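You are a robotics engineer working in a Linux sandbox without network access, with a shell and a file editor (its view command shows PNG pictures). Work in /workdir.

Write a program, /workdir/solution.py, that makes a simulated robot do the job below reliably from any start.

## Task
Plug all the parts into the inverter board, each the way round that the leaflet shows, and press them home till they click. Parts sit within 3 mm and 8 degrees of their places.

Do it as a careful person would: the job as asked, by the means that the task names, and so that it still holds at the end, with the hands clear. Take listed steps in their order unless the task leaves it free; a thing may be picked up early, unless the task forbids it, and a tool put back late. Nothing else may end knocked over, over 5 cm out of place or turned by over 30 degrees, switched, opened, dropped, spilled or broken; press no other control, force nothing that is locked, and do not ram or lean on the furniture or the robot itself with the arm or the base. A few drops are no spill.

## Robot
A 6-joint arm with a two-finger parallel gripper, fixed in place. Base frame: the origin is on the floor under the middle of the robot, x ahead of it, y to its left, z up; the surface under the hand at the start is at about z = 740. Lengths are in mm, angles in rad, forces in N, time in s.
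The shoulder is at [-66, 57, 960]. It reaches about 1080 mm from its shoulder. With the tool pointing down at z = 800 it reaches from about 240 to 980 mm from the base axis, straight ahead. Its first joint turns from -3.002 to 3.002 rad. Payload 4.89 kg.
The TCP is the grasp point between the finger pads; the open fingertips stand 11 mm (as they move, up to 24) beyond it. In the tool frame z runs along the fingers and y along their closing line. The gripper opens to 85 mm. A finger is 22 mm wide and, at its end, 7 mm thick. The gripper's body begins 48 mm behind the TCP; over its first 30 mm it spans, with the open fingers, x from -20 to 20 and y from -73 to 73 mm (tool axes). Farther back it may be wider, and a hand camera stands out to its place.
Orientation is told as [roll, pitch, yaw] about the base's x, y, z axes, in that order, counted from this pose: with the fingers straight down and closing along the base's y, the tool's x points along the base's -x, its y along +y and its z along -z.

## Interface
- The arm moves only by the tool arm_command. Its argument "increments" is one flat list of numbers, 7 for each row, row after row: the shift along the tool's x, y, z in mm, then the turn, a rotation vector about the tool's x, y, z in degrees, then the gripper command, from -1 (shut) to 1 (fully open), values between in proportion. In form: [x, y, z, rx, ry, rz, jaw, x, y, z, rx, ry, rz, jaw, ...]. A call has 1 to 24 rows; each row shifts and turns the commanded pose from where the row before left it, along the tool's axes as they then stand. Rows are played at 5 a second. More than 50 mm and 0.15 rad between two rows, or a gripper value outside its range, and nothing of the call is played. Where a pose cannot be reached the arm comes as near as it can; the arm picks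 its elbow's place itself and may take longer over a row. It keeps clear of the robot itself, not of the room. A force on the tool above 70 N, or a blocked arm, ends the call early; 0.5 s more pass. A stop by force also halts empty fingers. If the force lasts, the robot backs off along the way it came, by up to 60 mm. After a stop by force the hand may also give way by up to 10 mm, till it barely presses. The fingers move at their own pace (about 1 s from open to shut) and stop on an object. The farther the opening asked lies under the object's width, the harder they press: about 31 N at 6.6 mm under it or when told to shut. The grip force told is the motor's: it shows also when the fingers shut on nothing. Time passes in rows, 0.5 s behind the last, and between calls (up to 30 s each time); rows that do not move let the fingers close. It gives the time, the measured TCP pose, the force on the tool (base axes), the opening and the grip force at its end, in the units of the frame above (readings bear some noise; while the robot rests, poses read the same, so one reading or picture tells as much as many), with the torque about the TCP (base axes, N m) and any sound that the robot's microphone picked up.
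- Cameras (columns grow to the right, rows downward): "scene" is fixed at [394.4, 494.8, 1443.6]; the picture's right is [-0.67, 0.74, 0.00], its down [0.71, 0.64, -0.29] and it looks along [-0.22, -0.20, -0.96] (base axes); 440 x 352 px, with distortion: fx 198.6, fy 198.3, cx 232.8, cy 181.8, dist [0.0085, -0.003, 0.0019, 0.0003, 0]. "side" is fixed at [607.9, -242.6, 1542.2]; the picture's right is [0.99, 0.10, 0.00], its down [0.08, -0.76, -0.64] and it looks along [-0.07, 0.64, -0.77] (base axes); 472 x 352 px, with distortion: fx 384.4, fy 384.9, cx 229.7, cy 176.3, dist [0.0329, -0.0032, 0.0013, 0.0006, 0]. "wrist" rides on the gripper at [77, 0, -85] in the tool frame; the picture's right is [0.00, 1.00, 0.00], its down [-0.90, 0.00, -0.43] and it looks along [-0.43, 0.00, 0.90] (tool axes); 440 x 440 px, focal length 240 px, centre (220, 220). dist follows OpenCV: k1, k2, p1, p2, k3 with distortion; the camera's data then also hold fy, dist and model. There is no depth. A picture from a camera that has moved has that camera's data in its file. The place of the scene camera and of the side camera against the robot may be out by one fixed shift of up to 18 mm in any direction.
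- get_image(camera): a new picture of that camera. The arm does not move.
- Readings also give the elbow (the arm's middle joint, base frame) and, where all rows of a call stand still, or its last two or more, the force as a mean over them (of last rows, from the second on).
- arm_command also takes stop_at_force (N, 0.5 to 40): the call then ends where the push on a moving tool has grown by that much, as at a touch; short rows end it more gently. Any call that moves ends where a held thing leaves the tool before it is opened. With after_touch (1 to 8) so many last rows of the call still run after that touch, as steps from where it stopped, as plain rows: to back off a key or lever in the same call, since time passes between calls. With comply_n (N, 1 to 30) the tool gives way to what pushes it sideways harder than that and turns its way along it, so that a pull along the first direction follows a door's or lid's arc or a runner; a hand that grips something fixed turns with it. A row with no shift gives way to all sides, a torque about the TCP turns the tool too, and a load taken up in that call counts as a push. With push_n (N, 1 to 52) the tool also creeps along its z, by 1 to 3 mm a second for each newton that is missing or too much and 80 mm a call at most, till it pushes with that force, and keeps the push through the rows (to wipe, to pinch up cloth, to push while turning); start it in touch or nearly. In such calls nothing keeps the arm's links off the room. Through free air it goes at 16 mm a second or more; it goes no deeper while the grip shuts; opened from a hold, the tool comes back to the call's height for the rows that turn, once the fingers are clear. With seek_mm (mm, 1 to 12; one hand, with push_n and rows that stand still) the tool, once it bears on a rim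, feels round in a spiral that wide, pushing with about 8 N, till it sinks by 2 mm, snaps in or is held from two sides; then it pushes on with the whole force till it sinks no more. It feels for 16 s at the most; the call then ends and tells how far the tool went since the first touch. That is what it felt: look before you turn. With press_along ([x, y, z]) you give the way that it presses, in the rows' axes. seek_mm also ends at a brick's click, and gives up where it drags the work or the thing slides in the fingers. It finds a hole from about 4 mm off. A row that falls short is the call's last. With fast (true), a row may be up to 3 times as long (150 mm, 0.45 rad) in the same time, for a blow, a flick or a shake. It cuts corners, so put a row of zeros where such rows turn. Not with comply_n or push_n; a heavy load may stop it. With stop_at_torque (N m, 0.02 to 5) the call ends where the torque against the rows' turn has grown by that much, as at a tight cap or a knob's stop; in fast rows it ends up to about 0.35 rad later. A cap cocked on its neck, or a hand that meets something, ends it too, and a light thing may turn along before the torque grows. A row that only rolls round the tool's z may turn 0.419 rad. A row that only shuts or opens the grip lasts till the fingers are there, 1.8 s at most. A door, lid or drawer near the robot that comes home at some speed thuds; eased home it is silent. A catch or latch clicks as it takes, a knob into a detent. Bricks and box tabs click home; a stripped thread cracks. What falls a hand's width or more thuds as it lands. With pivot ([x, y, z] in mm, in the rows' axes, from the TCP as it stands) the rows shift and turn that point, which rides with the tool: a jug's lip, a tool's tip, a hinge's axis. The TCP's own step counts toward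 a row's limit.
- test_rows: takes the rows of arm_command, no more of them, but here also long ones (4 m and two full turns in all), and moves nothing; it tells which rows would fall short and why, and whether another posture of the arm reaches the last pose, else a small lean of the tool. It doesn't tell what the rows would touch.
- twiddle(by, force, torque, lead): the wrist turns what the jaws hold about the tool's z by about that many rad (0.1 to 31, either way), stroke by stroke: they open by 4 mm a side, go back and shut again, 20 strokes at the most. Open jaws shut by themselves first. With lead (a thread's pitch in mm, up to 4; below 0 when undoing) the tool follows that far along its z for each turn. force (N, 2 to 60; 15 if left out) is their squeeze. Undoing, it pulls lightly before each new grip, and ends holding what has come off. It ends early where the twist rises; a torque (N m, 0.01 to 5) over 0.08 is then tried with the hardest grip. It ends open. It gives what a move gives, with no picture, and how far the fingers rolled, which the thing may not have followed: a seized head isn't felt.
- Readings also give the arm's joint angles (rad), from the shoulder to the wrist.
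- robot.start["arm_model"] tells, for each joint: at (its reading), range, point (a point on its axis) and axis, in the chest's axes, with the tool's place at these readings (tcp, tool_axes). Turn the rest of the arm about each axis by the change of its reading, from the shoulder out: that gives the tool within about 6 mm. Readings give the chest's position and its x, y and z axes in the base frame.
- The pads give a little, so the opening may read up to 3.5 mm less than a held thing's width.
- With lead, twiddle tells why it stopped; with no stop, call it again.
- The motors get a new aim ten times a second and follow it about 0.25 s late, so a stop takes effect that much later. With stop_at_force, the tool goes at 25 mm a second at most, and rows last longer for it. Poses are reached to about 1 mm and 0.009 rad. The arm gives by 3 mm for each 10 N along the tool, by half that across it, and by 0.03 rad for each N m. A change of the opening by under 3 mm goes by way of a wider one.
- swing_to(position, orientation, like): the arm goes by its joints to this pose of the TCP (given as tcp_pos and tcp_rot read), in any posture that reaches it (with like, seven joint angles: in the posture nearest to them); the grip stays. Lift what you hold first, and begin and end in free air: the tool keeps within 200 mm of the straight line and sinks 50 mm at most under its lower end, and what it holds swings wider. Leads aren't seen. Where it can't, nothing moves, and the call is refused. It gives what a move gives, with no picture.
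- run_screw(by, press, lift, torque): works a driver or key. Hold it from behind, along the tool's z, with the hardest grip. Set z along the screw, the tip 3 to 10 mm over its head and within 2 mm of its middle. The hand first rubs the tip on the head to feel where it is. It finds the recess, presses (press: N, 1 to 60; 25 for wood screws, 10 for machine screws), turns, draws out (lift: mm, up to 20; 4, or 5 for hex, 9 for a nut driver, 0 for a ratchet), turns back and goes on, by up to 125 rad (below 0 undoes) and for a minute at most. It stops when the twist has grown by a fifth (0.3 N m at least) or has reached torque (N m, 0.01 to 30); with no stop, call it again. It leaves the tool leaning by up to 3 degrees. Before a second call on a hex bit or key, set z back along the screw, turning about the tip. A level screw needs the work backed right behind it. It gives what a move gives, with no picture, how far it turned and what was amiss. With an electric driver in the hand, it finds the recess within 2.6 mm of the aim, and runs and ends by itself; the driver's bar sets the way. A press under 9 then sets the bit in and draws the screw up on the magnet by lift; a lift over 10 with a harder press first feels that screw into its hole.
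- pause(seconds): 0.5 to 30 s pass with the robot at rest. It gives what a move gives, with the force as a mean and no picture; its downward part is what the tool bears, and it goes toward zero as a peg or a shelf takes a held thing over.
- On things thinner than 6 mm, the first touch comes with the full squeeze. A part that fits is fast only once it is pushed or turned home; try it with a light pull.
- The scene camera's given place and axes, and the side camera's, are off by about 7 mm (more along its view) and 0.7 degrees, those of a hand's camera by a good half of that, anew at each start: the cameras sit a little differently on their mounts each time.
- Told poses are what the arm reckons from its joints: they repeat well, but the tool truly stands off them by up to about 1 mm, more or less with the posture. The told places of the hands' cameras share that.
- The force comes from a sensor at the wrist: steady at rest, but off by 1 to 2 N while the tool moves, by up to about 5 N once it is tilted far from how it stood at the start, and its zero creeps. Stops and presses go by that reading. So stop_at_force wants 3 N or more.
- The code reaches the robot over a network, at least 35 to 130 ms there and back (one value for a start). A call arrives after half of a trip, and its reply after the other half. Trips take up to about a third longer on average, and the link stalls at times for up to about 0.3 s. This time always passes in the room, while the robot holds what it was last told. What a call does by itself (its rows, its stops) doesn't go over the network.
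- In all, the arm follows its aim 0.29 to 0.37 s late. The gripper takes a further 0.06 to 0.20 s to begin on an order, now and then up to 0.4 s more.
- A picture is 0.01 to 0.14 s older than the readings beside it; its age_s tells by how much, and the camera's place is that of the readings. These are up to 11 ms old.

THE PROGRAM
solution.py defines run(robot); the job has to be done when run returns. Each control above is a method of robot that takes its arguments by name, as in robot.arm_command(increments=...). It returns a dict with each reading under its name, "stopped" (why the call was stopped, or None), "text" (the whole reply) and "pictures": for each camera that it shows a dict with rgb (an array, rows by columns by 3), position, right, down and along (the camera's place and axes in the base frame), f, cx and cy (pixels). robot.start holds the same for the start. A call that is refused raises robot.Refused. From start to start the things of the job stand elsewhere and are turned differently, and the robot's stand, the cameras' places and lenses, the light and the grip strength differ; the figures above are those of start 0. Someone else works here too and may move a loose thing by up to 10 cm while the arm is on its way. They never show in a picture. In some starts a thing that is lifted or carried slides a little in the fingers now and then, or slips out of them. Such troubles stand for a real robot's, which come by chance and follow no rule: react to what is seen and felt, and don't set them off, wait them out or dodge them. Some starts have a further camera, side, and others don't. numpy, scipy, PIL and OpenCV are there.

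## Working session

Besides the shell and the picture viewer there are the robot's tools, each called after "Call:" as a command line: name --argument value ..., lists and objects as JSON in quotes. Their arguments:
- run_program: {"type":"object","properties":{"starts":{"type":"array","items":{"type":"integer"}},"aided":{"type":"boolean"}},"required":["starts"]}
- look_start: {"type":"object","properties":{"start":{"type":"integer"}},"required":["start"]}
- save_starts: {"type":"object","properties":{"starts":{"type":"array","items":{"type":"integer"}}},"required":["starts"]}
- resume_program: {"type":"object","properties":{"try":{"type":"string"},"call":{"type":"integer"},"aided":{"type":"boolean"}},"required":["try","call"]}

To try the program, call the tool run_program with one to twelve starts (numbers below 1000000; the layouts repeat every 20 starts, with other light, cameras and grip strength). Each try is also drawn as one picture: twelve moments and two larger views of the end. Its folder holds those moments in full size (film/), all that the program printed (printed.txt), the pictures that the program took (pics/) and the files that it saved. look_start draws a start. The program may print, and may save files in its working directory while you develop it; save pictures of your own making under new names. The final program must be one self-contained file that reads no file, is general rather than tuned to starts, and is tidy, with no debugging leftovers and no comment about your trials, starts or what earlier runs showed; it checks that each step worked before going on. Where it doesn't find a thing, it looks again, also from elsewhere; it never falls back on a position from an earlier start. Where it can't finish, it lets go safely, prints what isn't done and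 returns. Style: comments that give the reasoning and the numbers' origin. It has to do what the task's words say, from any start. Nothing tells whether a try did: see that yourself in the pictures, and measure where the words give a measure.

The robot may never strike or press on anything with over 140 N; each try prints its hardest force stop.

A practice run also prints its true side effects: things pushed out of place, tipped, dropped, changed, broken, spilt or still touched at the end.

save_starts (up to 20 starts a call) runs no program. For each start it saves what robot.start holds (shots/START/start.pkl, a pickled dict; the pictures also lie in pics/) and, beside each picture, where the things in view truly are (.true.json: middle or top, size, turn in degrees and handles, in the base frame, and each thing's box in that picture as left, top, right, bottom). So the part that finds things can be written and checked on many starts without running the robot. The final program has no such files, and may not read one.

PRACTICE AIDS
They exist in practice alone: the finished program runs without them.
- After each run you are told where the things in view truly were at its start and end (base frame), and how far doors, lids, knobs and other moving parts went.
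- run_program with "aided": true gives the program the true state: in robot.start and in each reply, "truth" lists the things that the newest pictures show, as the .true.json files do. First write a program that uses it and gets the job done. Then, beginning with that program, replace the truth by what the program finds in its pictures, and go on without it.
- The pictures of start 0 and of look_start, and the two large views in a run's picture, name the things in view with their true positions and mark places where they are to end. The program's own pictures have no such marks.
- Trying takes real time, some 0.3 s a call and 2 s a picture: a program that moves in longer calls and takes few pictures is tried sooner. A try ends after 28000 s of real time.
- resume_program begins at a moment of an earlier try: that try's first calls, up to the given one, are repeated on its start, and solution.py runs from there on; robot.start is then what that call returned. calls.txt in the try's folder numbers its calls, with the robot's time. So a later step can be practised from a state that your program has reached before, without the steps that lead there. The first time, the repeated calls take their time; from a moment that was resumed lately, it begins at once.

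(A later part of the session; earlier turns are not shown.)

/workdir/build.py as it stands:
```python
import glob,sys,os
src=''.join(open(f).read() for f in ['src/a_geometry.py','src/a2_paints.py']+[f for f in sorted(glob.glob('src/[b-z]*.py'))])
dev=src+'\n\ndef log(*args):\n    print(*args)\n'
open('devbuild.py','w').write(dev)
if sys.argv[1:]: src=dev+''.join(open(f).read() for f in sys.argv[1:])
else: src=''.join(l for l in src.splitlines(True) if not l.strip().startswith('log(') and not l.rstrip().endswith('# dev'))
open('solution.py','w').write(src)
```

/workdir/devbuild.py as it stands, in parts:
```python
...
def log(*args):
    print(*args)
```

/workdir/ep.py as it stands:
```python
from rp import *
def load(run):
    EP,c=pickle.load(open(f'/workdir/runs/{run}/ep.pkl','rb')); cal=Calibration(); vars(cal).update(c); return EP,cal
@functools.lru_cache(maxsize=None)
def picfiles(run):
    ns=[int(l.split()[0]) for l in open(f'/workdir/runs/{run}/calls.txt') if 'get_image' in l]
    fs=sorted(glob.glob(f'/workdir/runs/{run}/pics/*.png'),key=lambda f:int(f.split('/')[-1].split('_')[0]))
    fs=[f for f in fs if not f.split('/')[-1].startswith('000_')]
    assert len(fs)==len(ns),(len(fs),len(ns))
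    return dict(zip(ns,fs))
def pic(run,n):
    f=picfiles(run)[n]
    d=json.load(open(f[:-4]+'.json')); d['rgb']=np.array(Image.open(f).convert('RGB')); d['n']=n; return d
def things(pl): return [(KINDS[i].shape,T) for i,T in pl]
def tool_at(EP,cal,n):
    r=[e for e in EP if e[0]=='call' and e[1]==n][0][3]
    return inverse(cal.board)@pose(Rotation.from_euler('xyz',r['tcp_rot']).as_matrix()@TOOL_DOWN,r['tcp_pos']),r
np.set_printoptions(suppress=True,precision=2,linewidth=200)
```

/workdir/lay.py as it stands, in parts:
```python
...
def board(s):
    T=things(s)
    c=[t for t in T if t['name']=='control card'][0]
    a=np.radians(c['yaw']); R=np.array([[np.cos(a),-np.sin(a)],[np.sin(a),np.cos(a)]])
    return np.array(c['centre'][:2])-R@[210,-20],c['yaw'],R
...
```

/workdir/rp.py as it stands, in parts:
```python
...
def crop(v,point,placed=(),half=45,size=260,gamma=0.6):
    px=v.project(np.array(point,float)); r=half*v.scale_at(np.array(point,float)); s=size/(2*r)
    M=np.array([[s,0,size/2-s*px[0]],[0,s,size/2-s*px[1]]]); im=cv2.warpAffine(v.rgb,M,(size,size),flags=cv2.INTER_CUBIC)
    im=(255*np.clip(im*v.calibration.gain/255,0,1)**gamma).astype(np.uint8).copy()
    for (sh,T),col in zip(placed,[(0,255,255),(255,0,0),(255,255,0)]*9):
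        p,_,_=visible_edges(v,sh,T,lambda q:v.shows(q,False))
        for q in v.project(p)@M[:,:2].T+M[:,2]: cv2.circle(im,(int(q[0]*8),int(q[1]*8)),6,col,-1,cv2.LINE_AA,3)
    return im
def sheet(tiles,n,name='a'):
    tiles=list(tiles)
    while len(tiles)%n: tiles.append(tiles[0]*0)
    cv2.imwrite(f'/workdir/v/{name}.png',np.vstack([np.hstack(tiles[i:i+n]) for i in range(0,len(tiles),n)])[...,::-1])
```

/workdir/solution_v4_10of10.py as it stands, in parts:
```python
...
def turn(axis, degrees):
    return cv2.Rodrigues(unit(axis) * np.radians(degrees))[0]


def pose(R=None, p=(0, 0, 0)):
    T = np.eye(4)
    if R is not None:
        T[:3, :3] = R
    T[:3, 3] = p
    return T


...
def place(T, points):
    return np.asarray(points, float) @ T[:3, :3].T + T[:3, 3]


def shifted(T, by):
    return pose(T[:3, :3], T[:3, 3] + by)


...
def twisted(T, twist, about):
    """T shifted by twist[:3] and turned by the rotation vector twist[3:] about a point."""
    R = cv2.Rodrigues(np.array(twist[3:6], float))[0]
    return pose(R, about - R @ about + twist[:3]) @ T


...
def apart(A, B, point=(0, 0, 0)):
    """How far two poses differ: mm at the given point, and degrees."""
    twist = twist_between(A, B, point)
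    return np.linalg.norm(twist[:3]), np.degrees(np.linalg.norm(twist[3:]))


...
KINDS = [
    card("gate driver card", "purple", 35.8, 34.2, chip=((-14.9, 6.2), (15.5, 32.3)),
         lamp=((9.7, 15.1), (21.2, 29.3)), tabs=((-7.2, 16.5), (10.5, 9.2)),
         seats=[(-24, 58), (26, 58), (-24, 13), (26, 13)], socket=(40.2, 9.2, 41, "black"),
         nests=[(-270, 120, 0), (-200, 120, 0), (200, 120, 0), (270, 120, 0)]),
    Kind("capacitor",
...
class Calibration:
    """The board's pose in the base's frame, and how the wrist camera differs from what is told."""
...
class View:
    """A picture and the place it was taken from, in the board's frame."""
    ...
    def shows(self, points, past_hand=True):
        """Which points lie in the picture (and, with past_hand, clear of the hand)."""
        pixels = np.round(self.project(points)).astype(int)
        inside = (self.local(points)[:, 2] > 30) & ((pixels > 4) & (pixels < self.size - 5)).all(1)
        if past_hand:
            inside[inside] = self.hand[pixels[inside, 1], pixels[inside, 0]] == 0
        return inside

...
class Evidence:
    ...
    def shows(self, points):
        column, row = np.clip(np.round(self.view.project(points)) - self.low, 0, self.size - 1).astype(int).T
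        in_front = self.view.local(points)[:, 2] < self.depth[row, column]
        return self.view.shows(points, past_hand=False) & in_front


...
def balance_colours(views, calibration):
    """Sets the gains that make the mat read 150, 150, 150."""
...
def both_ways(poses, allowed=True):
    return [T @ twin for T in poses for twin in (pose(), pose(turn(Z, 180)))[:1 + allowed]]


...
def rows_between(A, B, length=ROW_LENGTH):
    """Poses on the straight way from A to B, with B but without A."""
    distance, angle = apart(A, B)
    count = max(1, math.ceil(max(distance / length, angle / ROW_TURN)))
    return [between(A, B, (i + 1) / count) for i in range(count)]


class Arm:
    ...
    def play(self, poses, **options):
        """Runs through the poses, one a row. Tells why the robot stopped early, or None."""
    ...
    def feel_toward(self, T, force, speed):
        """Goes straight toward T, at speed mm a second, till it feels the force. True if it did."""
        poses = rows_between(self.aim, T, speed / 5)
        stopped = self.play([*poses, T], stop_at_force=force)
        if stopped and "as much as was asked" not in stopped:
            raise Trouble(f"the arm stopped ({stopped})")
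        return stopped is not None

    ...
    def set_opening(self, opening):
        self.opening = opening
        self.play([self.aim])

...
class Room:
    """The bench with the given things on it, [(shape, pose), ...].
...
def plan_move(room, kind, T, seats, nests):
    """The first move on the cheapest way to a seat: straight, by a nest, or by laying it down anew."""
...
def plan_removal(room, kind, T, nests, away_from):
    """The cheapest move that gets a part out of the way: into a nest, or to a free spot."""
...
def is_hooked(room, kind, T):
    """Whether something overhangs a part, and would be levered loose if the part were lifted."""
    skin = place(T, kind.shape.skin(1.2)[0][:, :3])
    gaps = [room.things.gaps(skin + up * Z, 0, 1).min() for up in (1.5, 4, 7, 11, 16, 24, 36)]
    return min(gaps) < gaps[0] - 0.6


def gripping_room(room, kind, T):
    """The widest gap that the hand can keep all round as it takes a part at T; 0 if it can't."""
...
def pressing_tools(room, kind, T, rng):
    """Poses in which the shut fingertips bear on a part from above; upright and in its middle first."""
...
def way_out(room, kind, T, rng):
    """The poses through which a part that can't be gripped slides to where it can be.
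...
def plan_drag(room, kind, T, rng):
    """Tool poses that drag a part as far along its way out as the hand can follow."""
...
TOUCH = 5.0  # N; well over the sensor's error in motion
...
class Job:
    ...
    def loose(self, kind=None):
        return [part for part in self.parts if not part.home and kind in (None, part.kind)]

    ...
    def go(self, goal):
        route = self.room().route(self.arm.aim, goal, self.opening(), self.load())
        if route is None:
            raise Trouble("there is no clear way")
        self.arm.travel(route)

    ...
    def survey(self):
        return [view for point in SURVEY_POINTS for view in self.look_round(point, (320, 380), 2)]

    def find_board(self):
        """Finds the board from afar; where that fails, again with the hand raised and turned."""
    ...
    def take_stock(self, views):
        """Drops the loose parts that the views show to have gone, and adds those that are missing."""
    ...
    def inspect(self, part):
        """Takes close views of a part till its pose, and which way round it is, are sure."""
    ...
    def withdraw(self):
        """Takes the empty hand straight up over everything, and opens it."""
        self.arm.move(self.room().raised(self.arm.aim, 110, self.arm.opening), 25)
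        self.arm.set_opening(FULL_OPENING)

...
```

View /workdir/runs/029_start55/film.png

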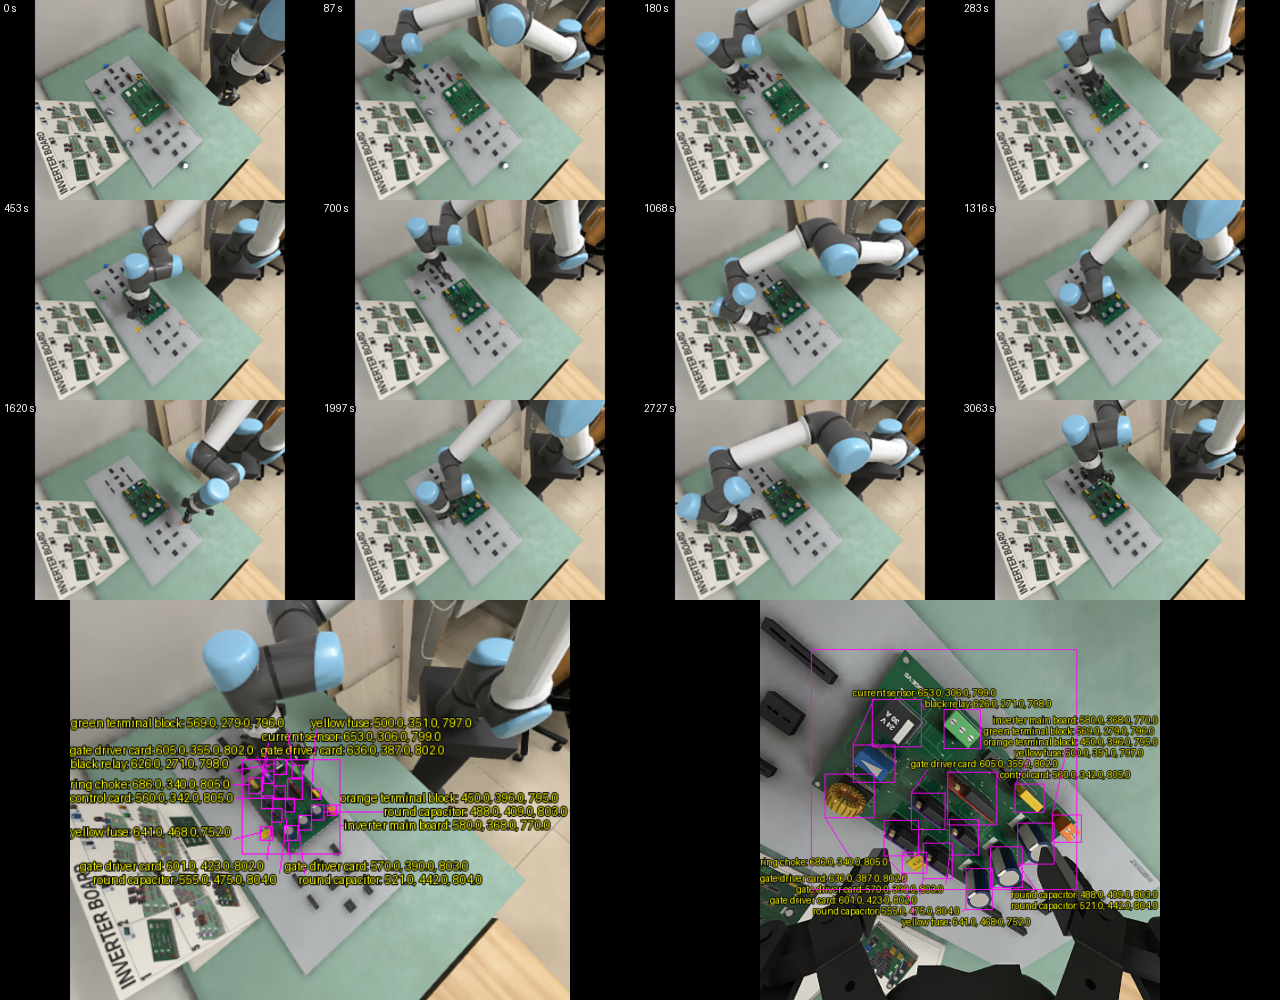

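```bash
cd /workdir && export OMP_NUM_THREADS=1 && grep -n -A22 "^fuse" runs/022_start35/log.txt | cut -c1-170 | head -120; cat lay.py | head -40
```

```text
236:fuse 790
237-  fit 1 [-25.9 113 5.3] [0.01 1.00 0.00] dbt,lead,str [1.44 105 2.53]
238-  fit 2 [-26.5 113 4.3] [0.00 -1.00 0.03] dbt,lead,str [0.36 306 2.44]
239-  fit 3 [-26.4 113 4.2] [-0.02 -1.00 0.02] dbt,lead,str [0.23 445 2.45]
240-      #390 truth-inspected [0.57 -0.27 -0.19] tilt 87/89
241-  plan floor [-187 -79.5 4.3] 21.4 33.6 [6.0 6.0] lean [2.00 0.00]
242-  last look [0.03 -0.02 -0.11 0.60 0.32 -0.53] [0.75 0.96 0.76]
243-  at part False [-0.29 -0.27 0.60]
244-  width 33.7 33.6 [0.21 0.07 0.10]
245-    held [-0.68 -0.16 0.33 -0.29 -0.24 0.20] [2627 0.98 0.72]
246-      #400 truth-expected [0.55 0.12 -0.54] tilt 87/90 | -result [-0.12 -0.08 -0.22] tilt 87/90
247-  laid [-0.52 0.76 -0.55]
248:fuse 833
249-  fit 1 [-191 -74.2 3.1] [-0.04 1.00 0.05] dbt,lead,str [1.37 110 2.45]
250-  fit 2 [-191 -74.5 3.9] [-0.01 1.00 0.05] dbt,lead,str [0.30 269 2.38]
251-  fit 3 [-191 -74.6 3.9] [-0.00 1.00 0.05] dbt,lead,str [0.23 390 2.37]
252-      #412 truth-inspected [0.79 -0.21 0.19] tilt 87/87
253-  plan seat [-45.0 -68.0 44.0] 7.8 28.8 [6.0 6.0] lean [42.0 45.0]
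254-  last look [0.34 -0.36 0.07 0.41 0.42 0.03] [0.81 0.56 0.41]
255-  at part False [0.50 -0.19 -0.23]
256-  width 28.8 28.8 [-1.27 0.71 -0.60]
257-    held [1.10 0.06 2.04 -0.02 7.0 -0.08] [1096 0.96 0.80]
258-      #423 truth-expected [0.62 0.14 -0.66] tilt 0/0 | -result [0.57 -2.08 0.01] tilt 0/7
259-    held [-0.02 -0.01 0.26 -0.00 0.69 -0.11] [1066 0.96 0.81]
260-      #425 truth-expected [0.89 -2.09 0.37] tilt 7/1 | -result [0.90 -2.24 0.58] tilt 7/1
261-  lined up shift [-0.15 0.26 -0.07] off [0.06 -1.23 -1.29 0.58 -0.20 0.13] aim-tool [0.14 1.11 1.11]
262-  before touch [0.57 0.50 15.0 0.11 -0.23 0.15]
263-  touch True False [0.80 0.64 11.6 0.22 -0.23 0.09] [-0.07 0.35 2.30]
264-  seek stopped in row 1: it sank and bears again, or is held from two sides; the commanded pose i False [-44.0 -70.6 44.3] [-0.49 0.64 3.8]
265-  pushed False 0.3419478562272147 [-0.62 -3.3 18.4]
266-  pushed False 0.35684753770826205 [-1.39 -1.99 26.9]
267-  pushed False 3.290539676699268 [-1.67 -1.42 30.3]
268-    held [-0.14 0.00 -0.32 0.03 -0.06 -0.20] [1089 0.99 0.84]
269-      #434 truth-expected [0.20 -3.3 0.12] tilt 5/3 | -result [0.19 -2.98 -0.04] tilt 5/3
270-  not in [1.50 -3.8 -0.07 3.1 -0.59 0.56]
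--
285:fuse 915
286-  fit 1 [-64.8 -68.5 22.8] [-0.04 -0.43 -0.90] dbt,lead,str [2.00 0.10 0.00]
287-  denied
288-  fit 1 [-42.7 -53.0 19.0] [0.05 1.00 -0.01] dbt,lead,str [2.00 0.00 0.00]
289:fuse: the fuse is not where it was; looking again.
290:fuse 923
291-  found fuse [-43.3 -220 -3.7] [0.01 -1.00 0.04] [2.28 0.87 0.71 0.70]
292-  fit 1 [-115 130 3.6] [0.02 -1.00 0.07] dbt,lead,str [1.40 194 2.54]
293-  fit 2 [-116 130 4.1] [0.01 -1.00 0.06] dbt,lead,str [0.29 397 1.73]
294-  fit 3 [-116 130 4.4] [-0.00 -1.00 0.04] dbt,lead,str [0.23 502 1.98]
295-      #470 truth-inspected [0.46 -0.21 -0.28] tilt 87/88
296-  plan seat [-45.0 -68.0 44.0] 7.8 28.8 [6.0 6.0] lean [43.0 45.0]
297-  last look [-0.13 -0.09 -0.46 0.25 -0.60 0.10] [0.71 0.61 0.45]
298-  at part False [0.07 0.15 -0.15]
299-  width 29.3 28.8 [1.06 -2.05 1.00]
300-    held [-0.88 -0.12 0.09 0.34 -2.21 -0.13] [1278 0.89 0.73]
301-      #481 truth-expected [0.53 -0.97 -0.95] tilt 0/0 | -result [0.65 -0.41 -0.26] tilt 0/2
302-    held [-0.37 0.02 0.49 0.22 -0.11 -0.14] [1270 0.92 0.77]
303-      #483 truth-expected [0.42 0.41 0.28] tilt 2/1 | -result [0.40 0.30 0.88] tilt 2/1
304-  lined up shift [0.04 0.30 -0.17] off [-0.37 -1.76 -1.50 -0.19 0.24 0.18] aim-tool [0.28 1.52 1.03]
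305-  before touch [-0.13 0.48 14.9 -0.21 0.23 0.20]
306-  touch True False [0.09 0.34 6.1 -0.21 0.23 -0.03] [-0.99 0.14 -0.40]
307-  pushed False 0.7028940009670208 [-1.26 -3.3 11.0]
308-  pushed True 5.280499766412859 [-0.98 -2.27 11.8]
309:fuse 987
310-  fit 1 [-42.7 -222 -6.2] [0.00 1.00 0.04] dbt,lead,str [1.43 118 2.50]
311-  fit 2 [-43.4 -221 -4.3] [-0.00 -1.00 0.03] dbt,lead,str [0.32 392 2.48]
312-  fit 3 [-43.3 -221 -3.9] [0.00 1.00 0.03] dbt,lead,str [0.23 612 2.51]
313-      #498 truth-inspected [-0.30 0.16 -0.16] tilt 87/88
314-  plan seat [0.00 -68.0 44.0] 10.7 28.8 [6.0 4.0] lean [43.0 45.0]
315-  last look [-0.01 -0.35 -0.44 0.05 -0.02 -0.33] [0.79 0.96 0.81]
316-  at part False [-0.45 -0.56 0.05]
317-  width 28.8 28.8 [-0.28 -0.14 -0.60]
318-    held [0.60 0.02 -0.38 -0.06 -0.67 0.07] [2636 0.61 0.40]
319-      #508 truth-expected [0.26 -0.65 -0.89] tilt 1/0 | -result [0.28 0.04 -0.73] tilt 1/1
320-    held [0.09 0.02 -0.09 -0.04 -0.24 0.03] [2642 0.74 0.55]
321-      #510 truth-expected [-0.24 -0.07 -0.43] tilt 1/1 | -result [-0.21 0.05 -0.44] tilt 1/1
322-  lined up shift [0.04 -0.05 0.28] off [-0.19 -0.41 -0.66 0.29 0.01 -0.08] aim-tool [0.17 0.38 0.40]
323-  before touch [0.34 0.58 14.2 0.33 0.02 -0.07]
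324-  touch True False [0.30 0.69 5.9 -0.25 -0.02 -0.11] [-0.42 0.85 -0.50]
325-  pushed False 1.2200854929424594 [-1.69 -0.14 13.0]
326-  pushed True 5.220082057654437 [-1.55 0.56 11.1]
327-green terminal block 1034
328-  fit 1 [193 194 13.7] [0.03 0.03 1.00] dbt,lead,str [1.24 8.1 2.35]
329-  fit 2 [193 193 14.7] [0.01 0.03 1.00] dbt,lead,str [0.22 139 2.28]
330-  fit 3 [193 193 14.6] [0.01 0.01 1.00] dbt,lead,str [0.17 399 2.36]
331-      #525 truth-inspected [0.81 0.09 0.34] tilt 0/1
import json,glob,pickle,numpy as np
def things(s):
    T={}
    for f in glob.glob(f'/workdir/shots/{s}/pics/*.true.json'):
        for t in json.load(open(f))['things']:
            T[(t['name'],tuple(t['centre']))]=t
    return [t for k,t in sorted(T.items())]
def board(s):
    T=things(s)
    c=[t for t in T if t['name']=='control card'][0]
    a=np.radians(c['yaw']); R=np.array([[np.cos(a),-np.sin(a)],[np.sin(a),np.cos(a)]])
    return np.array(c['centre'][:2])-R@[210,-20],c['yaw'],R
if __name__=='__main__':
  for s in range(20):
    o,y,R=board(s)
    b=[t['centre'] for t in things(s) if 'main' in t['name']]
    print('START',s,o.round(),y,b)
    out=[]
    for t in things(s):
        if 'main' in t['name']: continue
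        p=R.T@(np.array(t['centre'][:2])-o)
        if 'card' in t['name'] and t['tilt']<5 and t['yaw']==y: continue
        out.append(f"{t['name'].split()[0][:3]}{t['name'].split()[1][:3]}({p[0]:.0f},{p[1]:.0f},z{t['foot_top_z'][0]:.0f},t{t['tilt']},r{np.hypot(*t['centre'][:2]):.0f})")
    print('   ',' '.join(out))
```

```bash
cd /workdir && export OMP_NUM_THREADS=1 && cat > t_55.py <<'E'
from ep import *
import lay
run='029_start55'
pf=picfiles(run)
o,y,_=lay.board(15); c=Calibration(); c.board=pose(turn(Z,y),(*o,748))
tiles=[]
for n in [k for k in pf if 385<=k<=640]:
    v=View(pic(run,n),85,c); p=np.array([-26,112,4.])
    if v.shows(p[None],False)[0] and np.linalg.norm(v.eye-p)<260:
        t=crop(v,p,half=50,size=200,gamma=0.8); cv2.putText(t,str(n),(3,14),0,0.5,(255,255,255),1); tiles.append(t)
print(len(tiles)); sheet(tiles[:42],7)
E
python3 t_55.py
```

```text
51
```

View /workdir/v/a.png

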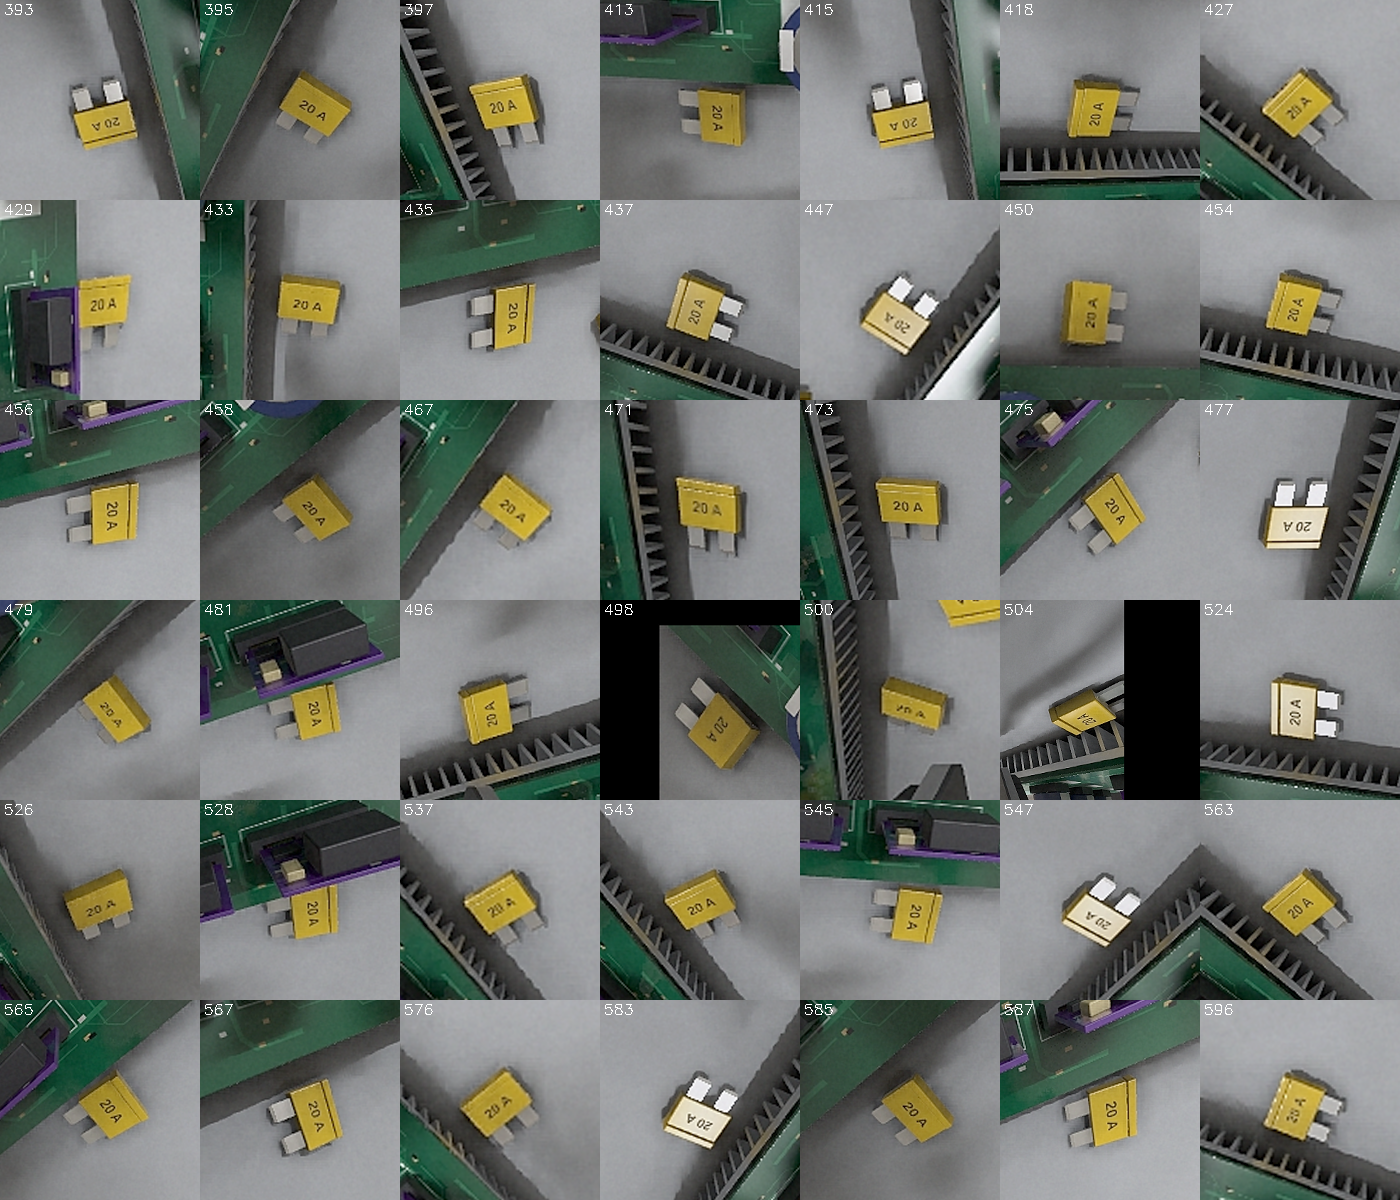

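```bash
cd /workdir && export OMP_NUM_THREADS=1 && cat > t_55b.py <<'E'
from ep import *
import time
EP,cal=load('022_start35')
f=[e for e in EP if e[0]=='fit' and e[1]==390][0]
kind=KINDS[f[2]]; T=f[5]['pose']; th=things(f[3][1])
print(T)
room=Room(cal,th)
print('hooked',is_hooked(room,kind,T),'room',gripping_room(room,kind,T))
seats=both_ways(kind.seats,kind.reversible); nests=both_ways(kind.nests,True)
rng=np.random.default_rng(1)
for i in range(8):
    U=T if i==0 else twisted(T,np.r_[rng.normal(0,0.5,3),rng.normal(0,0.02,3)],place(T,kind.shape.middle))
    t=time.time(); mv=plan_move(room,kind,U,seats,nests); m2=plan_removal(room,kind,U,nests,place(U,kind.shape.middle))
    print(place(U,kind.shape.middle),U[2,:3],mv.cost,mv.goal and mv.goal.use,mv.width,'| removal',m2.cost,m2.width,'| room',gripping_room(room,kind,U),time.time()-t)
E
timeout 550 python3 t_55b.py
```

```text
[[  0.03  -0.02  -1.   -21.24]
 [  1.    -0.02   0.03 112.71]
 [ -0.02  -1.     0.02   4.12]
 [  0.     0.     0.     1.  ]]
hooked False room 6.0
[-26.43 112.88   4.23] [-0.02 -1.    0.02] 21.39859758889549 floor 33.6 | removal 10.708577217376472 33.6 | room 6.0 2.708448648452759
[-26.26 113.29   4.4 ] [-0.05 -1.    0.04] 24.33410334944785 floor 33.6 | removal 13.626456609633458 33.6 | room 4.611914725480389 3.821608781814575
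[-26.7  113.17   4.42] [-0.02 -1.    0.02] 21.399535169400522 floor 33.6 | removal 10.710452378386528 33.6 | room 6.0 2.939875841140747
[-26.8  112.79   3.99] [-0.01 -1.    0.02] 27.714148798051212 floor 33.6 | removal 17.023031546459613 33.6 | room 3.6651652421233294 5.034188508987427
[-26.82 112.75   4.24] [-0.03 -1.    0.05] 40 None 0.0 | removal inf 0.0 | room 0.0 0.6990165710449219
[-27.79 111.93   4.15] [-0.03 -1.    0.03] 24.490186201868468 floor 33.6 | removal 13.789156092066698 33.6 | room 3.688878246689349 4.368558406829834
[-25.37 112.32   4.05] [ 0.02 -1.    0.04] 40 None 0.0 | removal inf 0.0 | room 0.0 0.728118896484375
[-26.69 112.05   4.32] [-0.02 -1.   -0.  ] 21.39836206510781 floor 33.6 | removal 10.70810616980111 33.6 | room 6.0 2.3992562294006348
```

```bash
cd /workdir && export OMP_NUM_THREADS=1 && cat >> t_55b.py <<'E'
E
cat > t_55c.py <<'E'
from ep import *
import time
EP,cal=load('022_start35')
f=[e for e in EP if e[0]=='fit' and e[1]==390][0]
kind=KINDS[f[2]]; T=f[5]['pose']; th=things(f[3][1])
room=Room(cal,th)
rng=np.random.default_rng(1)
U=twisted(T,np.r_[0,0,0,0,np.radians(2),0],place(T,kind.shape.middle)); print(U[2,:3],gripping_room(room,kind,U))
for i in range(4):
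    t=time.time(); way=way_out(room,kind,U,rng); w=plan_drag(room,kind,U,rng)
    print([ (np.round(place(x,kind.shape.middle)-place(U,kind.shape.middle),1).tolist(),round(apart(x,U)[1])) for x in way],len(w),w[0][:3,2],time.time()-t)
E
timeout 500 python3 t_55c.py
cat > dragmat.py <<'E'

def _work(self):
    views = self.find_board() + self.survey()
    balance_colours(views, self.calibration)
    self.take_stock(views)
    kind=[k for k in KINDS if k.name=='fuse'][0]
    for press,length in ((3,5),(3,15),(1.5,15),(6,15)):
        part=min(self.loose(kind),key=lambda p:np.linalg.norm(p.middle-(-26,120,4)))
        self.inspect(part)
        arm=self.arm
        tool=next(pressing_tools(self.room(part),kind,part.pose,self.rng))
        way=[tool,shifted(tool,length*Y)]
        log('DRAG',press,length,part.middle,tool[:3,3],tool[:3,2])
        arm.set_opening(0)
        self.go(shifted(way[0], 15 * Z))
        touched = arm.feel_toward(shifted(way[0], -7 * Z), TOUCH - 1, 8)
        height = arm.tool[2, 3] - way[0][2, 3]
        log('  on top', touched, height,arm.force)
        arm.play([shifted(arm.aim, -press * Z)]*3); log('  pressing',arm.force)
        rows=[shifted(T, (height - press) * Z) for T in rows_between(*way,2.5)]
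        arm.play(rows, stop_at_force=2 * TOUCH)
        log('  dragged', arm.why[:80], (arm.tool - way[0])[:3, 3], arm.force)
        self.withdraw()
        old=part.middle
        self.inspect(part); log('MOVED',part.middle-old)
Job.work=_work
E
python3 build.py rec.py dragmat.py
```

```text
[-0.02 -1.    0.06] 0.0
[([0.0, 0.0, 0.0], 0), ([0.0, 2.5, 0.0], 0), ([0.0, 5.0, 0.0], 0), ([0.0, 7.5, 0.0], 0), ([0.0, 10.0, 0.0], 0)] 5 [ 0. -0. -1.] 0.8904826641082764
[([0.0, 0.0, 0.0], 0), ([0.0, 2.5, 0.0], 0), ([0.0, 5.0, 0.0], 0), ([0.0, 7.5, 0.0], 0), ([0.0, 10.0, 0.0], 0)] 5 [ 0. -0. -1.] 0.2134382724761963
[([0.0, 0.0, 0.0], 0), ([-0.0, -0.5, 0.0], 7), ([-0.2, -1.0, 0.0], 14), ([-0.3, -1.5, 0.0], 21), ([-0.5, -1.9, 0.0], 28)] 5 [ 0. -0. -1.] 0.25342726707458496
[([0.0, 0.0, 0.0], 0), ([-0.0, -0.5, 0.0], 7), ([-0.2, -1.0, 0.0], 14), ([-0.3, -1.5, 0.0], 21), ([-0.5, -1.9, 0.0], 28)] 5 [ 0. -0. -1.] 0.3817923069000244
```

Call:
run_program --starts '[55]' --aided true

```text
start 55: the program ran to its end; ended at 252 s after 108 calls; force stops 0; side effects: none; picture: runs/030_start55/film.png
truly, at the start (base frame, mm): gate driver card middle [520.0, 590.0, 771.0], turned -45.0 degrees; gate driver card middle [470.0, 640.0, 771.0], turned -45.0 degrees; gate driver card middle [802.0, 307.0, 771.0], turned -45.0 degrees; gate driver card middle [852.0, 258.0, 771.0], turned -45.0 degrees; round capacitor middle [772.0, 458.0, 771.0], turned 163.0 degrees; round capacitor middle [620.0, 620.0, 771.0], turned 94.0 degrees; round capacitor middle [320.0, 695.0, 763.0], turned 44.0 degrees; ring choke middle [652.0, 196.0, 757.0], turned -179.0 degrees; current sensor middle [903.0, 125.0, 753.0], turned 97.0 degrees; control card middle [714.0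, 205.0, 774.0], turned -45.0 degrees; black relay middle [895.0, 335.0, 765.0], turned 166.0 degrees; yellow fuse middle [641.0, 466.0, 752.0], turned -137.0 degrees; yellow fuse middle [591.0, 542.0, 752.0], turned 79.0 degrees; orange terminal block middle [343.0, 481.0, 763.0], turned 8.0 degrees; green terminal block middle [852.0, 368.0, 763.0], turned -23.0 degrees; inverter main board middle [580.0, 368.0, 770.0], turned -45.0 degrees
truly, at the end (base frame, mm): gate driver card middle [520.0, 590.0, 771.0], turned -45.0 degrees; gate driver card middle [470.0, 640.0, 771.0], turned -45.0 degrees; gate driver card middle [802.0, 307.0, 771.0], turned -45.0 degrees; gate driver card middle [852.0, 258.0, 771.0], turned -45.0 degrees; round capacitor middle [772.0, 458.0, 771.0], turned 163.0 degrees; round capacitor middle [620.0, 620.0, 771.0], turned 94.0 degrees; round capacitor middle [320.0, 695.0, 763.0], turned 44.0 degrees; ring choke middle [652.0, 196.0, 757.0], turned -179.0 degrees; current sensor middle [903.0, 125.0, 753.0], turned 98.0 degrees; control card middle [714.0, 205.0, 774.0], turned -45.0 degrees; black relay middle [895.0, 335.0, 765.0], turned 166.0 degrees; yellow fuse middle [698.0, 429.0, 752.0], turned -139.0 degrees; yellow fuse middle [591.0, 542.0, 752.0], turned 79.0 degrees; orange terminal block middle [343.0, 481.0, 763.0], turned 8.0 degrees; green terminal block middle [852.0, 368.0, 763.0], turned -23.0 degrees; inverter kit board middle [622.0, 410.0, 750.0], turned -45.0 degrees
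0 troubles; Not plugged in: 4 x gate driver card, 3 x capacitor, 1 x current sensor, 1 x ring choke, 1 x control card, 1 x relay, 2 x fuse, 1 x green terminal block, 1 x orange terminal block
```

```bash
cd /workdir && python3 build.py && sed -n 18,100p runs/030_start55/log.txt | cut -c1-200
```

```text
  fit 1 [-26.2 113 3.5] [-0.00 -1.00 0.03] dbt,lead,str [1.24 189 2.53]
  fit 2 [-26.3 113 3.4] [0.01 1.00 0.05] dbt,lead,str [0.23 375 2.53]
  fit 3 [-26.4 113 3.4] [0.00 1.00 0.05] dbt,lead,str [0.19 490 2.49]
      #33 truth-inspected [1.12 0.03 0.55] tilt 87/87
DRAG 3 5 [-26.4 113 3.4] [-30.4 113 32.7] [0.00 0.00 -1.00]
  on top False -6.861981637968562 [0.07 0.21 0.40]
  pressing [-0.29 -0.85 4.7]
  dragged stopped in row 2: the force on the tool changed by as much as was asked; the com [-0.04 1.72 -7.9] [-0.50 2.33 2.40]
  fit 1 [38.9 131 1.90] [0.00 0.99 0.11] dbt,lead,str [1.44 38.6 1.61]
  fit 2 [39.6 127 12.0] [0.01 -1.00 -0.08] dbt,lead,str [0.57 0.00 1.41]
  fit 3 [39.7 126 3.6] [-0.00 -1.00 0.05] dbt,lead,str [0.21 487 2.41]
      #47 truth-inspected [0.82 -0.17 0.46] tilt 87/87
MOVED [66.1 13.6 0.16]
  fit 1 [39.4 127 2.95] [-0.01 1.00 0.04] dbt,lead,str [1.36 143 2.54]
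  fit 2 [39.5 127 3.4] [-0.00 1.00 0.05] dbt,lead,str [0.27 277 2.42]
  fit 3 [39.5 126 3.5] [0.01 1.00 0.04] dbt,lead,str [0.21 430 2.44]
      #53 truth-inspected [1.00 -0.12 0.56] tilt 87/88
DRAG 3 15 [39.5 126 3.5] [35.5 127 32.6] [0.00 0.00 -1.00]
  on top True 0.9953544410561079 [-0.50 0.35 1.10]
  pressing [-0.64 -1.34 6.3]
  dragged stopped in row 3: the force on the tool changed by as much as was asked; the com [0.37 3.0 0.90] [-0.15 0.71 4.9]
  fit 1 [39.5 127 2.51] [-0.01 1.00 0.03] dbt,lead,str [1.29 149 2.58]
  fit 2 [39.6 127 3.2] [-0.00 -1.00 0.04] dbt,lead,str [0.27 292 2.51]
  fit 3 [39.6 127 3.2] [0.00 -1.00 0.05] dbt,lead,str [0.21 430 2.50]
      #66 truth-inspected [0.92 -0.46 0.79] tilt 87/87
MOVED [0.08 0.34 -0.23]
  fit 1 [40.1 127 2.11] [0.02 -1.00 0.06] dbt,lead,str [1.35 166 2.51]
  fit 2 [39.5 127 3.4] [0.00 1.00 0.05] dbt,lead,str [0.22 292 2.52]
  fit 3 [39.6 127 3.4] [-0.01 1.00 0.04] dbt,lead,str [0.20 578 2.49]
      #73 truth-inspected [0.92 -0.42 0.64] tilt 87/88
DRAG 1.5 15 [39.6 127 3.4] [35.5 127 32.5] [0.00 -0.00 -1.00]
  on top True 1.4676351780043433 [0.14 0.28 1.30]
  pressing [-0.64 0.21 3.4]
  dragged None [0.16 15.0 1.27] [0.56 -1.70 4.3]
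  fit 1 [39.7 127 3.1] [0.01 -1.00 0.04] dbt,lead,str [1.31 191 2.58]
  fit 2 [40.0 127 3.5] [0.00 -1.00 0.05] dbt,lead,str [0.29 416 2.53]
  fit 3 [39.9 127 3.4] [0.00 -1.00 0.05] dbt,lead,str [0.21 566 2.48]
      #86 truth-inspected [1.34 -0.01 0.62] tilt 87/87
MOVED [0.29 0.29 0.02]
  fit 1 [40.6 128 1.76] [-0.02 1.00 0.03] dbt,lead,str [1.29 170 2.44]
  fit 2 [40.0 127 3.6] [-0.00 1.00 0.05] dbt,lead,str [0.21 341 2.40]
  fit 3 [40.0 127 3.6] [0.01 1.00 0.05] dbt,lead,str [0.17 535 2.44]
      #93 truth-inspected [1.26 0.10 0.42] tilt 87/87
DRAG 6 15 [40.0 127 3.6] [35.9 127 31.7] [0.00 0.00 -1.00]
  on top True 0.7834677960870486 [0.28 -0.28 1.30]
  pressing [-1.07 -3.5 12.1]
  dragged stopped in row 4: the force on the tool changed by as much as was asked; the com [0.36 4.2 0.68] [-0.43 0.42 1.10]
  fit 1 [40.2 127 3.2] [-0.01 1.00 0.09] dbt,lead,str [1.56 67.0 2.45]
  fit 2 [40.4 127 3.3] [-0.01 1.00 0.06] dbt,lead,str [0.27 279 2.50]
  fit 3 [40.3 127 3.5] [-0.00 1.00 0.06] dbt,lead,str [0.24 436 2.51]
      #108 truth-inspected [0.97 -0.13 0.50] tilt 87/87
MOVED [0.29 0.23 -0.07]
Not plugged in: 4 x gate driver card, 3 x capacitor, 1 x current sensor, 1 x ring choke, 1 x control card, 1 x relay, 2 x fuse, 1 x green terminal block, 1 x orange terminal block
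```

```bash
cd /workdir && grep -n -A42 "def plan_nudge\|def plan_push\|def nudge" src_v3/j_grasps.py src_v3/k_job.py | cut -d- -f3- | cut -c1-130 | head -110; grep -n -A12 "def floor_under\|def on_table\|def resting" src/*.py | cut -c1-150
```

```text
src_v3/j_grasps.py:245:def plan_nudge(room, kind, T, rng):
    """A push with the shut fingers that slides a part to where it has more room round it.

    Gives the tool's poses at the start and at the end of the push, or None.
    """
    own, fingers = Blocks([(kind.shape, T)]), hand_balls(0)[:2 * len(FINGER)]
    skin, middle = place(T, kind.shape.skin(3.5)[0][:, :3]), place(T, kind.shape.middle)
    steps = np.arange(0, 130, 2.0)

    def swept(blocks, points, radii, along):
        """The least gap of some balls at each step along a direction."""
        moved = (points + steps[:, None, None] * along).reshape(-1, 3)
        return blocks.gaps(moved, np.resize(radii, len(moved)), 4).reshape(len(steps), -1).min(1)

    def run(clear):
        """How far it stays clear, in mm; negative if it never is."""
        return 2 * (np.argmin(np.r_[clear, False]) - 1)

    options = []
    for degrees in range(0, 360, 15):
        along = level(degrees)
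        gaps = swept(room.things, skin + 2 * Z, 0, along)
        slide = min(run(gaps > min(gaps[0], 0) - 1) + 6, 70)
        for _ in range(40):
            lean, aside, share = rng.choice([0, 15, 30]), rng.uniform(-8, 8), rng.random() ** 2
            tilt = turn(level(rng.uniform(0, 360)), lean)
            axes = tilt @ turn(Z, degrees + 90 * rng.integers(2)) @ TOOL_DOWN
            tip = middle - (kind.shape.radius + 25) * along + aside * level(degrees + 90)
            tool = pose(axes, tip - fingertip(0) * axes[:, 2])
            # The fingers' lowest corner goes between the part's foot and its top.
            height = np.interp(share, (0, 1), (skin[:, 2].min() + 2, skin[:, 2].max() - 3))
            tool[2, 3] += height - place(tool, fingers[:, :3])[:, 2].min()
            balls_there = place(tool, fingers[:, :3]), fingers[:, 3]
            to_own = swept(own, *balls_there, along)
            behind = run(to_own > 2)
            if behind < 0 or to_own.min() > -2:
                continue
            gaps = np.minimum(*(swept(blocks, *balls_there, along) for blocks in (room.things, GROUND)))
            length = min(run(gaps[behind // 2:] > LEAST_GAP) - 4, slide)
            if length >= 6:
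                merit = (elbow_room(room, kind, middle + length * along) + length / 400 -
                         0.05 * (share + lean / 30 + abs(aside) / 8))
                options.append((merit, shifted(tool, behind * along), (length + 4) * along))

src_v3/k_job.py:489:    def nudge(self, part):
        """Slides a part that can't be gripped to a freer place. It is then looked for anew."""
        arm = self.arm
        push = plan_nudge(self.room(part), part.kind, part.pose, self.rng)
        if push is None:
            raise Trouble(f"the fingers can't get at the {part.kind.name}")
        start, end = push
        log('  nudge', start[:3, 3], (end - start)[:3, 3], start[:3, 2])
        self.mishaps.append(start)
        arm.set_opening(0)
        self.go(self.room().raised(start, place(part.pose, part.kind.shape.corners)[:, 2].max() + 12, 0))
        self.reach_down(start)
        arm.feel_toward(end, 2 * TOUCH, 25)
        log('  nudged', arm.stopped, (arm.tool - start)[:3, 3])
        part.pose = shifted(part.pose, (arm.tool - start)[:3, 3] * (1, 1, 0))
        self.forget(part)
        arm.move(shifted(arm.aim, 3 * unit((start - end)[:3, 3])))
        self.withdraw()

    def plan(self, part, *without):
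        return plan_move(self.room(part, *without), part.kind, part.pose, self.seats_for(part, *without),
                         self.nests_for(part))

    def make_room(self, part):
        """Moves away a loose part that keeps the hand from this one or its seat; or else this one."""
        places = np.array([part.middle, *[seat[:3, 3] for seat in part.kind.seats]])
        near = [other for other in self.loose()
                if other is not part and np.linalg.norm(places - other.middle, axis=1).min() < 110]
        culprit = part
        if near and self.plan(part, *near).goal:
            near.sort(key=lambda other: np.linalg.norm(places - other.middle, axis=1).min())
            culprit = next((other for other in near if self.plan(part, other).goal), near[0])
            self.inspect(culprit)
        nests = self.nests_for(culprit)
        move = plan_removal(self.room(culprit), culprit.kind, culprit.pose, nests, part.middle)
        return self.carry(culprit, move) if move.goal else self.nudge(culprit)

    def advance(self, kind):
        """Takes one part of a kind a step toward its seat."""
        if self.any_missing():
            self.search()
        if not self.loose(kind):
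            raise Trouble(f"a {kind.name} is missing")
src/g_parts.py:13:def floor_under(points):
src/g_parts.py-14-    """The height of the table, the mat or the board under points."""
src/g_parts.py-15-    x, y = points[..., 0], points[..., 1]
src/g_parts.py-16-    on_mat = (x > MAT[0][0]) & (x < MAT[0][1]) & (y > MAT[1][0]) & (y < MAT[1][1])
src/g_parts.py-17-    return np.where((np.abs(x) < 135) & (np.abs(y) < 85), PCB_TOP, np.where(on_mat, 0, -MAT_THICKNESS))
src/g_parts.py-18-
src/g_parts.py-19-
src/g_parts.py:20:def on_table(points):
src/g_parts.py-21-    """Whether points are over the table, clear of its rim, and no higher than a part can lie."""
src/g_parts.py-22-    low, high = np.transpose([*TABLE, (-50, 150)])
src/g_parts.py-23-    return ((points > low + 30) & (points < high - 30)).all(-1)
src/g_parts.py-24-
src/g_parts.py-25-
src/g_parts.py:26:def resting(shape, R, point):
src/g_parts.py-27-    """The pose of a shape that is turned by R and set down with its middle over a point."""
src/g_parts.py-28-    T = pose(R, point - R @ shape.middle)
src/g_parts.py-29-    corners = place(T, shape.corners)
src/g_parts.py-30-    return shifted(T, Z * (floor_under(corners) - corners[:, 2]).max())
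src/g_parts.py-31-
src/g_parts.py-32-
src/g_parts.py-33-def other_ways(kind, T):
src/g_parts.py-34-    """Poses in which a part fills much the same space as at T, but another way round."""
src/g_parts.py-35-    quarter = [turn(Z, degrees) for degrees in range(0, 360, 30 if kind.round else 90)]
src/g_parts.py-36-    ups = [np.eye(3), turn(X, 180)] + ([] if kind.round else [turn(a, d) for a in (X, Y) for d in (90, -90)])
src/g_parts.py-37-    # The body is what the eye goes by, not the pins.
src/g_parts.py-38-    middle = Z * kind.height / 2
```

```bash
cd /workdir && export OMP_NUM_THREADS=1 && sed -n '/^class Blocks/,$p' src/b_shapes.py; grep -n -A14 "def elbow_room" src_v3/j_grasps.py; sed -n 283,300p src_v3/j_grasps.py; cat t_dragstat.py
```

```text
class Blocks:
    """The solids of placed shapes, [(shape, pose), ...], for measuring distances."""

    def __init__(self, placed):
        rows = np.vstack([shape.blocks for shape, _ in placed])
        T = np.array([T for shape, T in placed for _ in shape.blocks])
        self.middles = np.einsum("nij,nj->ni", T[:, :3, :3], rows[:, :3]) + T[:, :3, 3]
        self.axes = rows[:, 3:12].reshape(-1, 3, 3) @ T[:, :3, :3].transpose(0, 2, 1)
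        self.halves, self.rounding = rows[:, 12:15], rows[:, 15]
        reach = np.einsum("ni,nij->nj", self.halves, np.abs(self.axes))
        self.low, self.high = self.middles - reach, self.middles + reach

    def gaps(self, points, radii, far):
        """Distance of each ball from the nearest solid (negative inside), far at the most."""
        reach, columns = np.broadcast_to(radii + far, len(points)), points.T.copy()
        low, high = columns - reach, columns + reach
        near = np.flatnonzero((self.high > low.min(1)).all(1) & (self.low < high.max(1)).all(1))
        close = low[2] < self.high[near, 2, None]
        for k in (0, 1):
            close &= (low[k] < self.high[near, k, None]) & (high[k] > self.low[near, k, None])
        solid, ball = np.nonzero(close)
        solid = near[solid]
        local = np.einsum("nij,nj->ni", self.axes[solid], points[ball] - self.middles[solid])
        out, rounding = np.abs(local) - self.halves[solid], self.rounding[solid]
        side = outside(out[:, 0] + rounding, out[:, 1] + rounding) - rounding
        gaps = np.full(len(points), float(far))
        np.minimum.at(gaps, ball, outside(side, out[:, 2]) + far - reach[ball])
        return gaps


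def outside(a, b):
    """Signed distance from a corner, given the signed distances from its two sides."""
    return np.hypot(np.maximum(a, 0), np.maximum(b, 0)) + np.minimum(np.maximum(a, b), 0)
236:def elbow_room(room, kind, point):
237-    """How much of the space round a part that lies at a point is free, from 0 to 1."""
238-    ring = np.array([level(degrees) for degrees in range(0, 360, 20)])
239-    foot = np.r_[point[:2], floor_under(point)]
240-    points = np.vstack([foot + ring * (kind.shape.radius + out) + up * Z
241-                        for out, up in ((0, 7), (12, 7), (20, 25))])
242-    return np.maximum(room.things.gaps(points, 0, 6), 0).mean() / 6
243-
244-
245-def plan_nudge(room, kind, T, rng):
246-    """A push with the shut fingers that slides a part to where it has more room round it.
247-
248-    Gives the tool's poses at the start and at the end of the push, or None.
249-    """
250-    own, fingers = Blocks([(kind.shape, T)]), hand_balls(0)[:2 * len(FINGER)]
            length = min(run(gaps[behind // 2:] > LEAST_GAP) - 4, slide)
            if length >= 6:
                merit = (elbow_room(room, kind, middle + length * along) + length / 400 -
                         0.05 * (share + lean / 30 + abs(aside) / 8))
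                options.append((merit, shifted(tool, behind * along), (length + 4) * along))
    for _, tool, shift in sorted(options, key=lambda option: -option[0] + 0.2 * room.mishaps_at(option[1])):
        for start in both_ways([tool]):
            end, above = shifted(start, shift), shifted(start, 60 * Z)
            rows = [*rows_between(above, start, 8), *rows_between(start, end, 8)]
            if min(*room.gaps(rows, 0), swept(own, place(start, fingers[:, :3]), fingers[:, 3], Z).min()) > 1:
                return start, end
    return None
from ep import *
import re,sys
for run in sys.argv[1:]:
    EP,cal=load(run); L=open(f'runs/{run}/log.txt').read().splitlines()
    insp=[(i,int(re.search(r'#(\d+)',l).group(1))) for i,l in enumerate(L) if 'truth-inspected' in l]
    def fit(n): e=[e for e in EP if e[0]=='fit' and e[1]==n][0]; return KINDS[e[2]],e[5]['pose']
    for i,l in enumerate(L):
        if not l.startswith('  drag '): continue
        try: a=[n for j,n in insp if j<i][-1]; b=[n for j,n in insp if j>i][0]
        except IndexError: continue
        (k,A),(k2,B)=fit(a),fit(b)
        if k is not k2 or k.name=='ring choke' and run.endswith('116') and i>260: continue
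        t0,t1=[tool_at(EP,cal,e[1])[0] for e in [e for e in EP if e[0]=='call' and a<e[1]<b and e[2].get('stop_at_force')==10][:1]*2]
        c=[e[1] for e in EP if e[0]=='call' and a<e[1]<b and e[2].get('stop_at_force')==10]
        t0=tool_at(EP,cal,c[0]-1); t1=tool_at(EP,cal,c[-1])
        M=t1[0]@inverse(t0[0]); m=k.shape.middle
        # heading of the most level axis
        ax=2 if abs(A[2,2])<0.7 else 0
        da=(heading(B[:3,ax])-heading(A[:3,ax])+180)%360-180
        f=(t0[1]['ft_force'][2],t1[1]['ft_force'][2])
        print(run[-3:],a,k.name[:6],place(A,m).round(),A[2,:3].round(1),'plan',(place(M@A,m)-place(A,m))[:2].round(),'%.0f'%heading(M[:3,0]),'| did',(place(B,m)-place(A,m)).round(),'%.0f'%da,'F %.1f %.1f'%f,'off %.0f'%np.linalg.norm((place(t0[0],fingertip(0)*Z)-place(A,m))[:2]))
```

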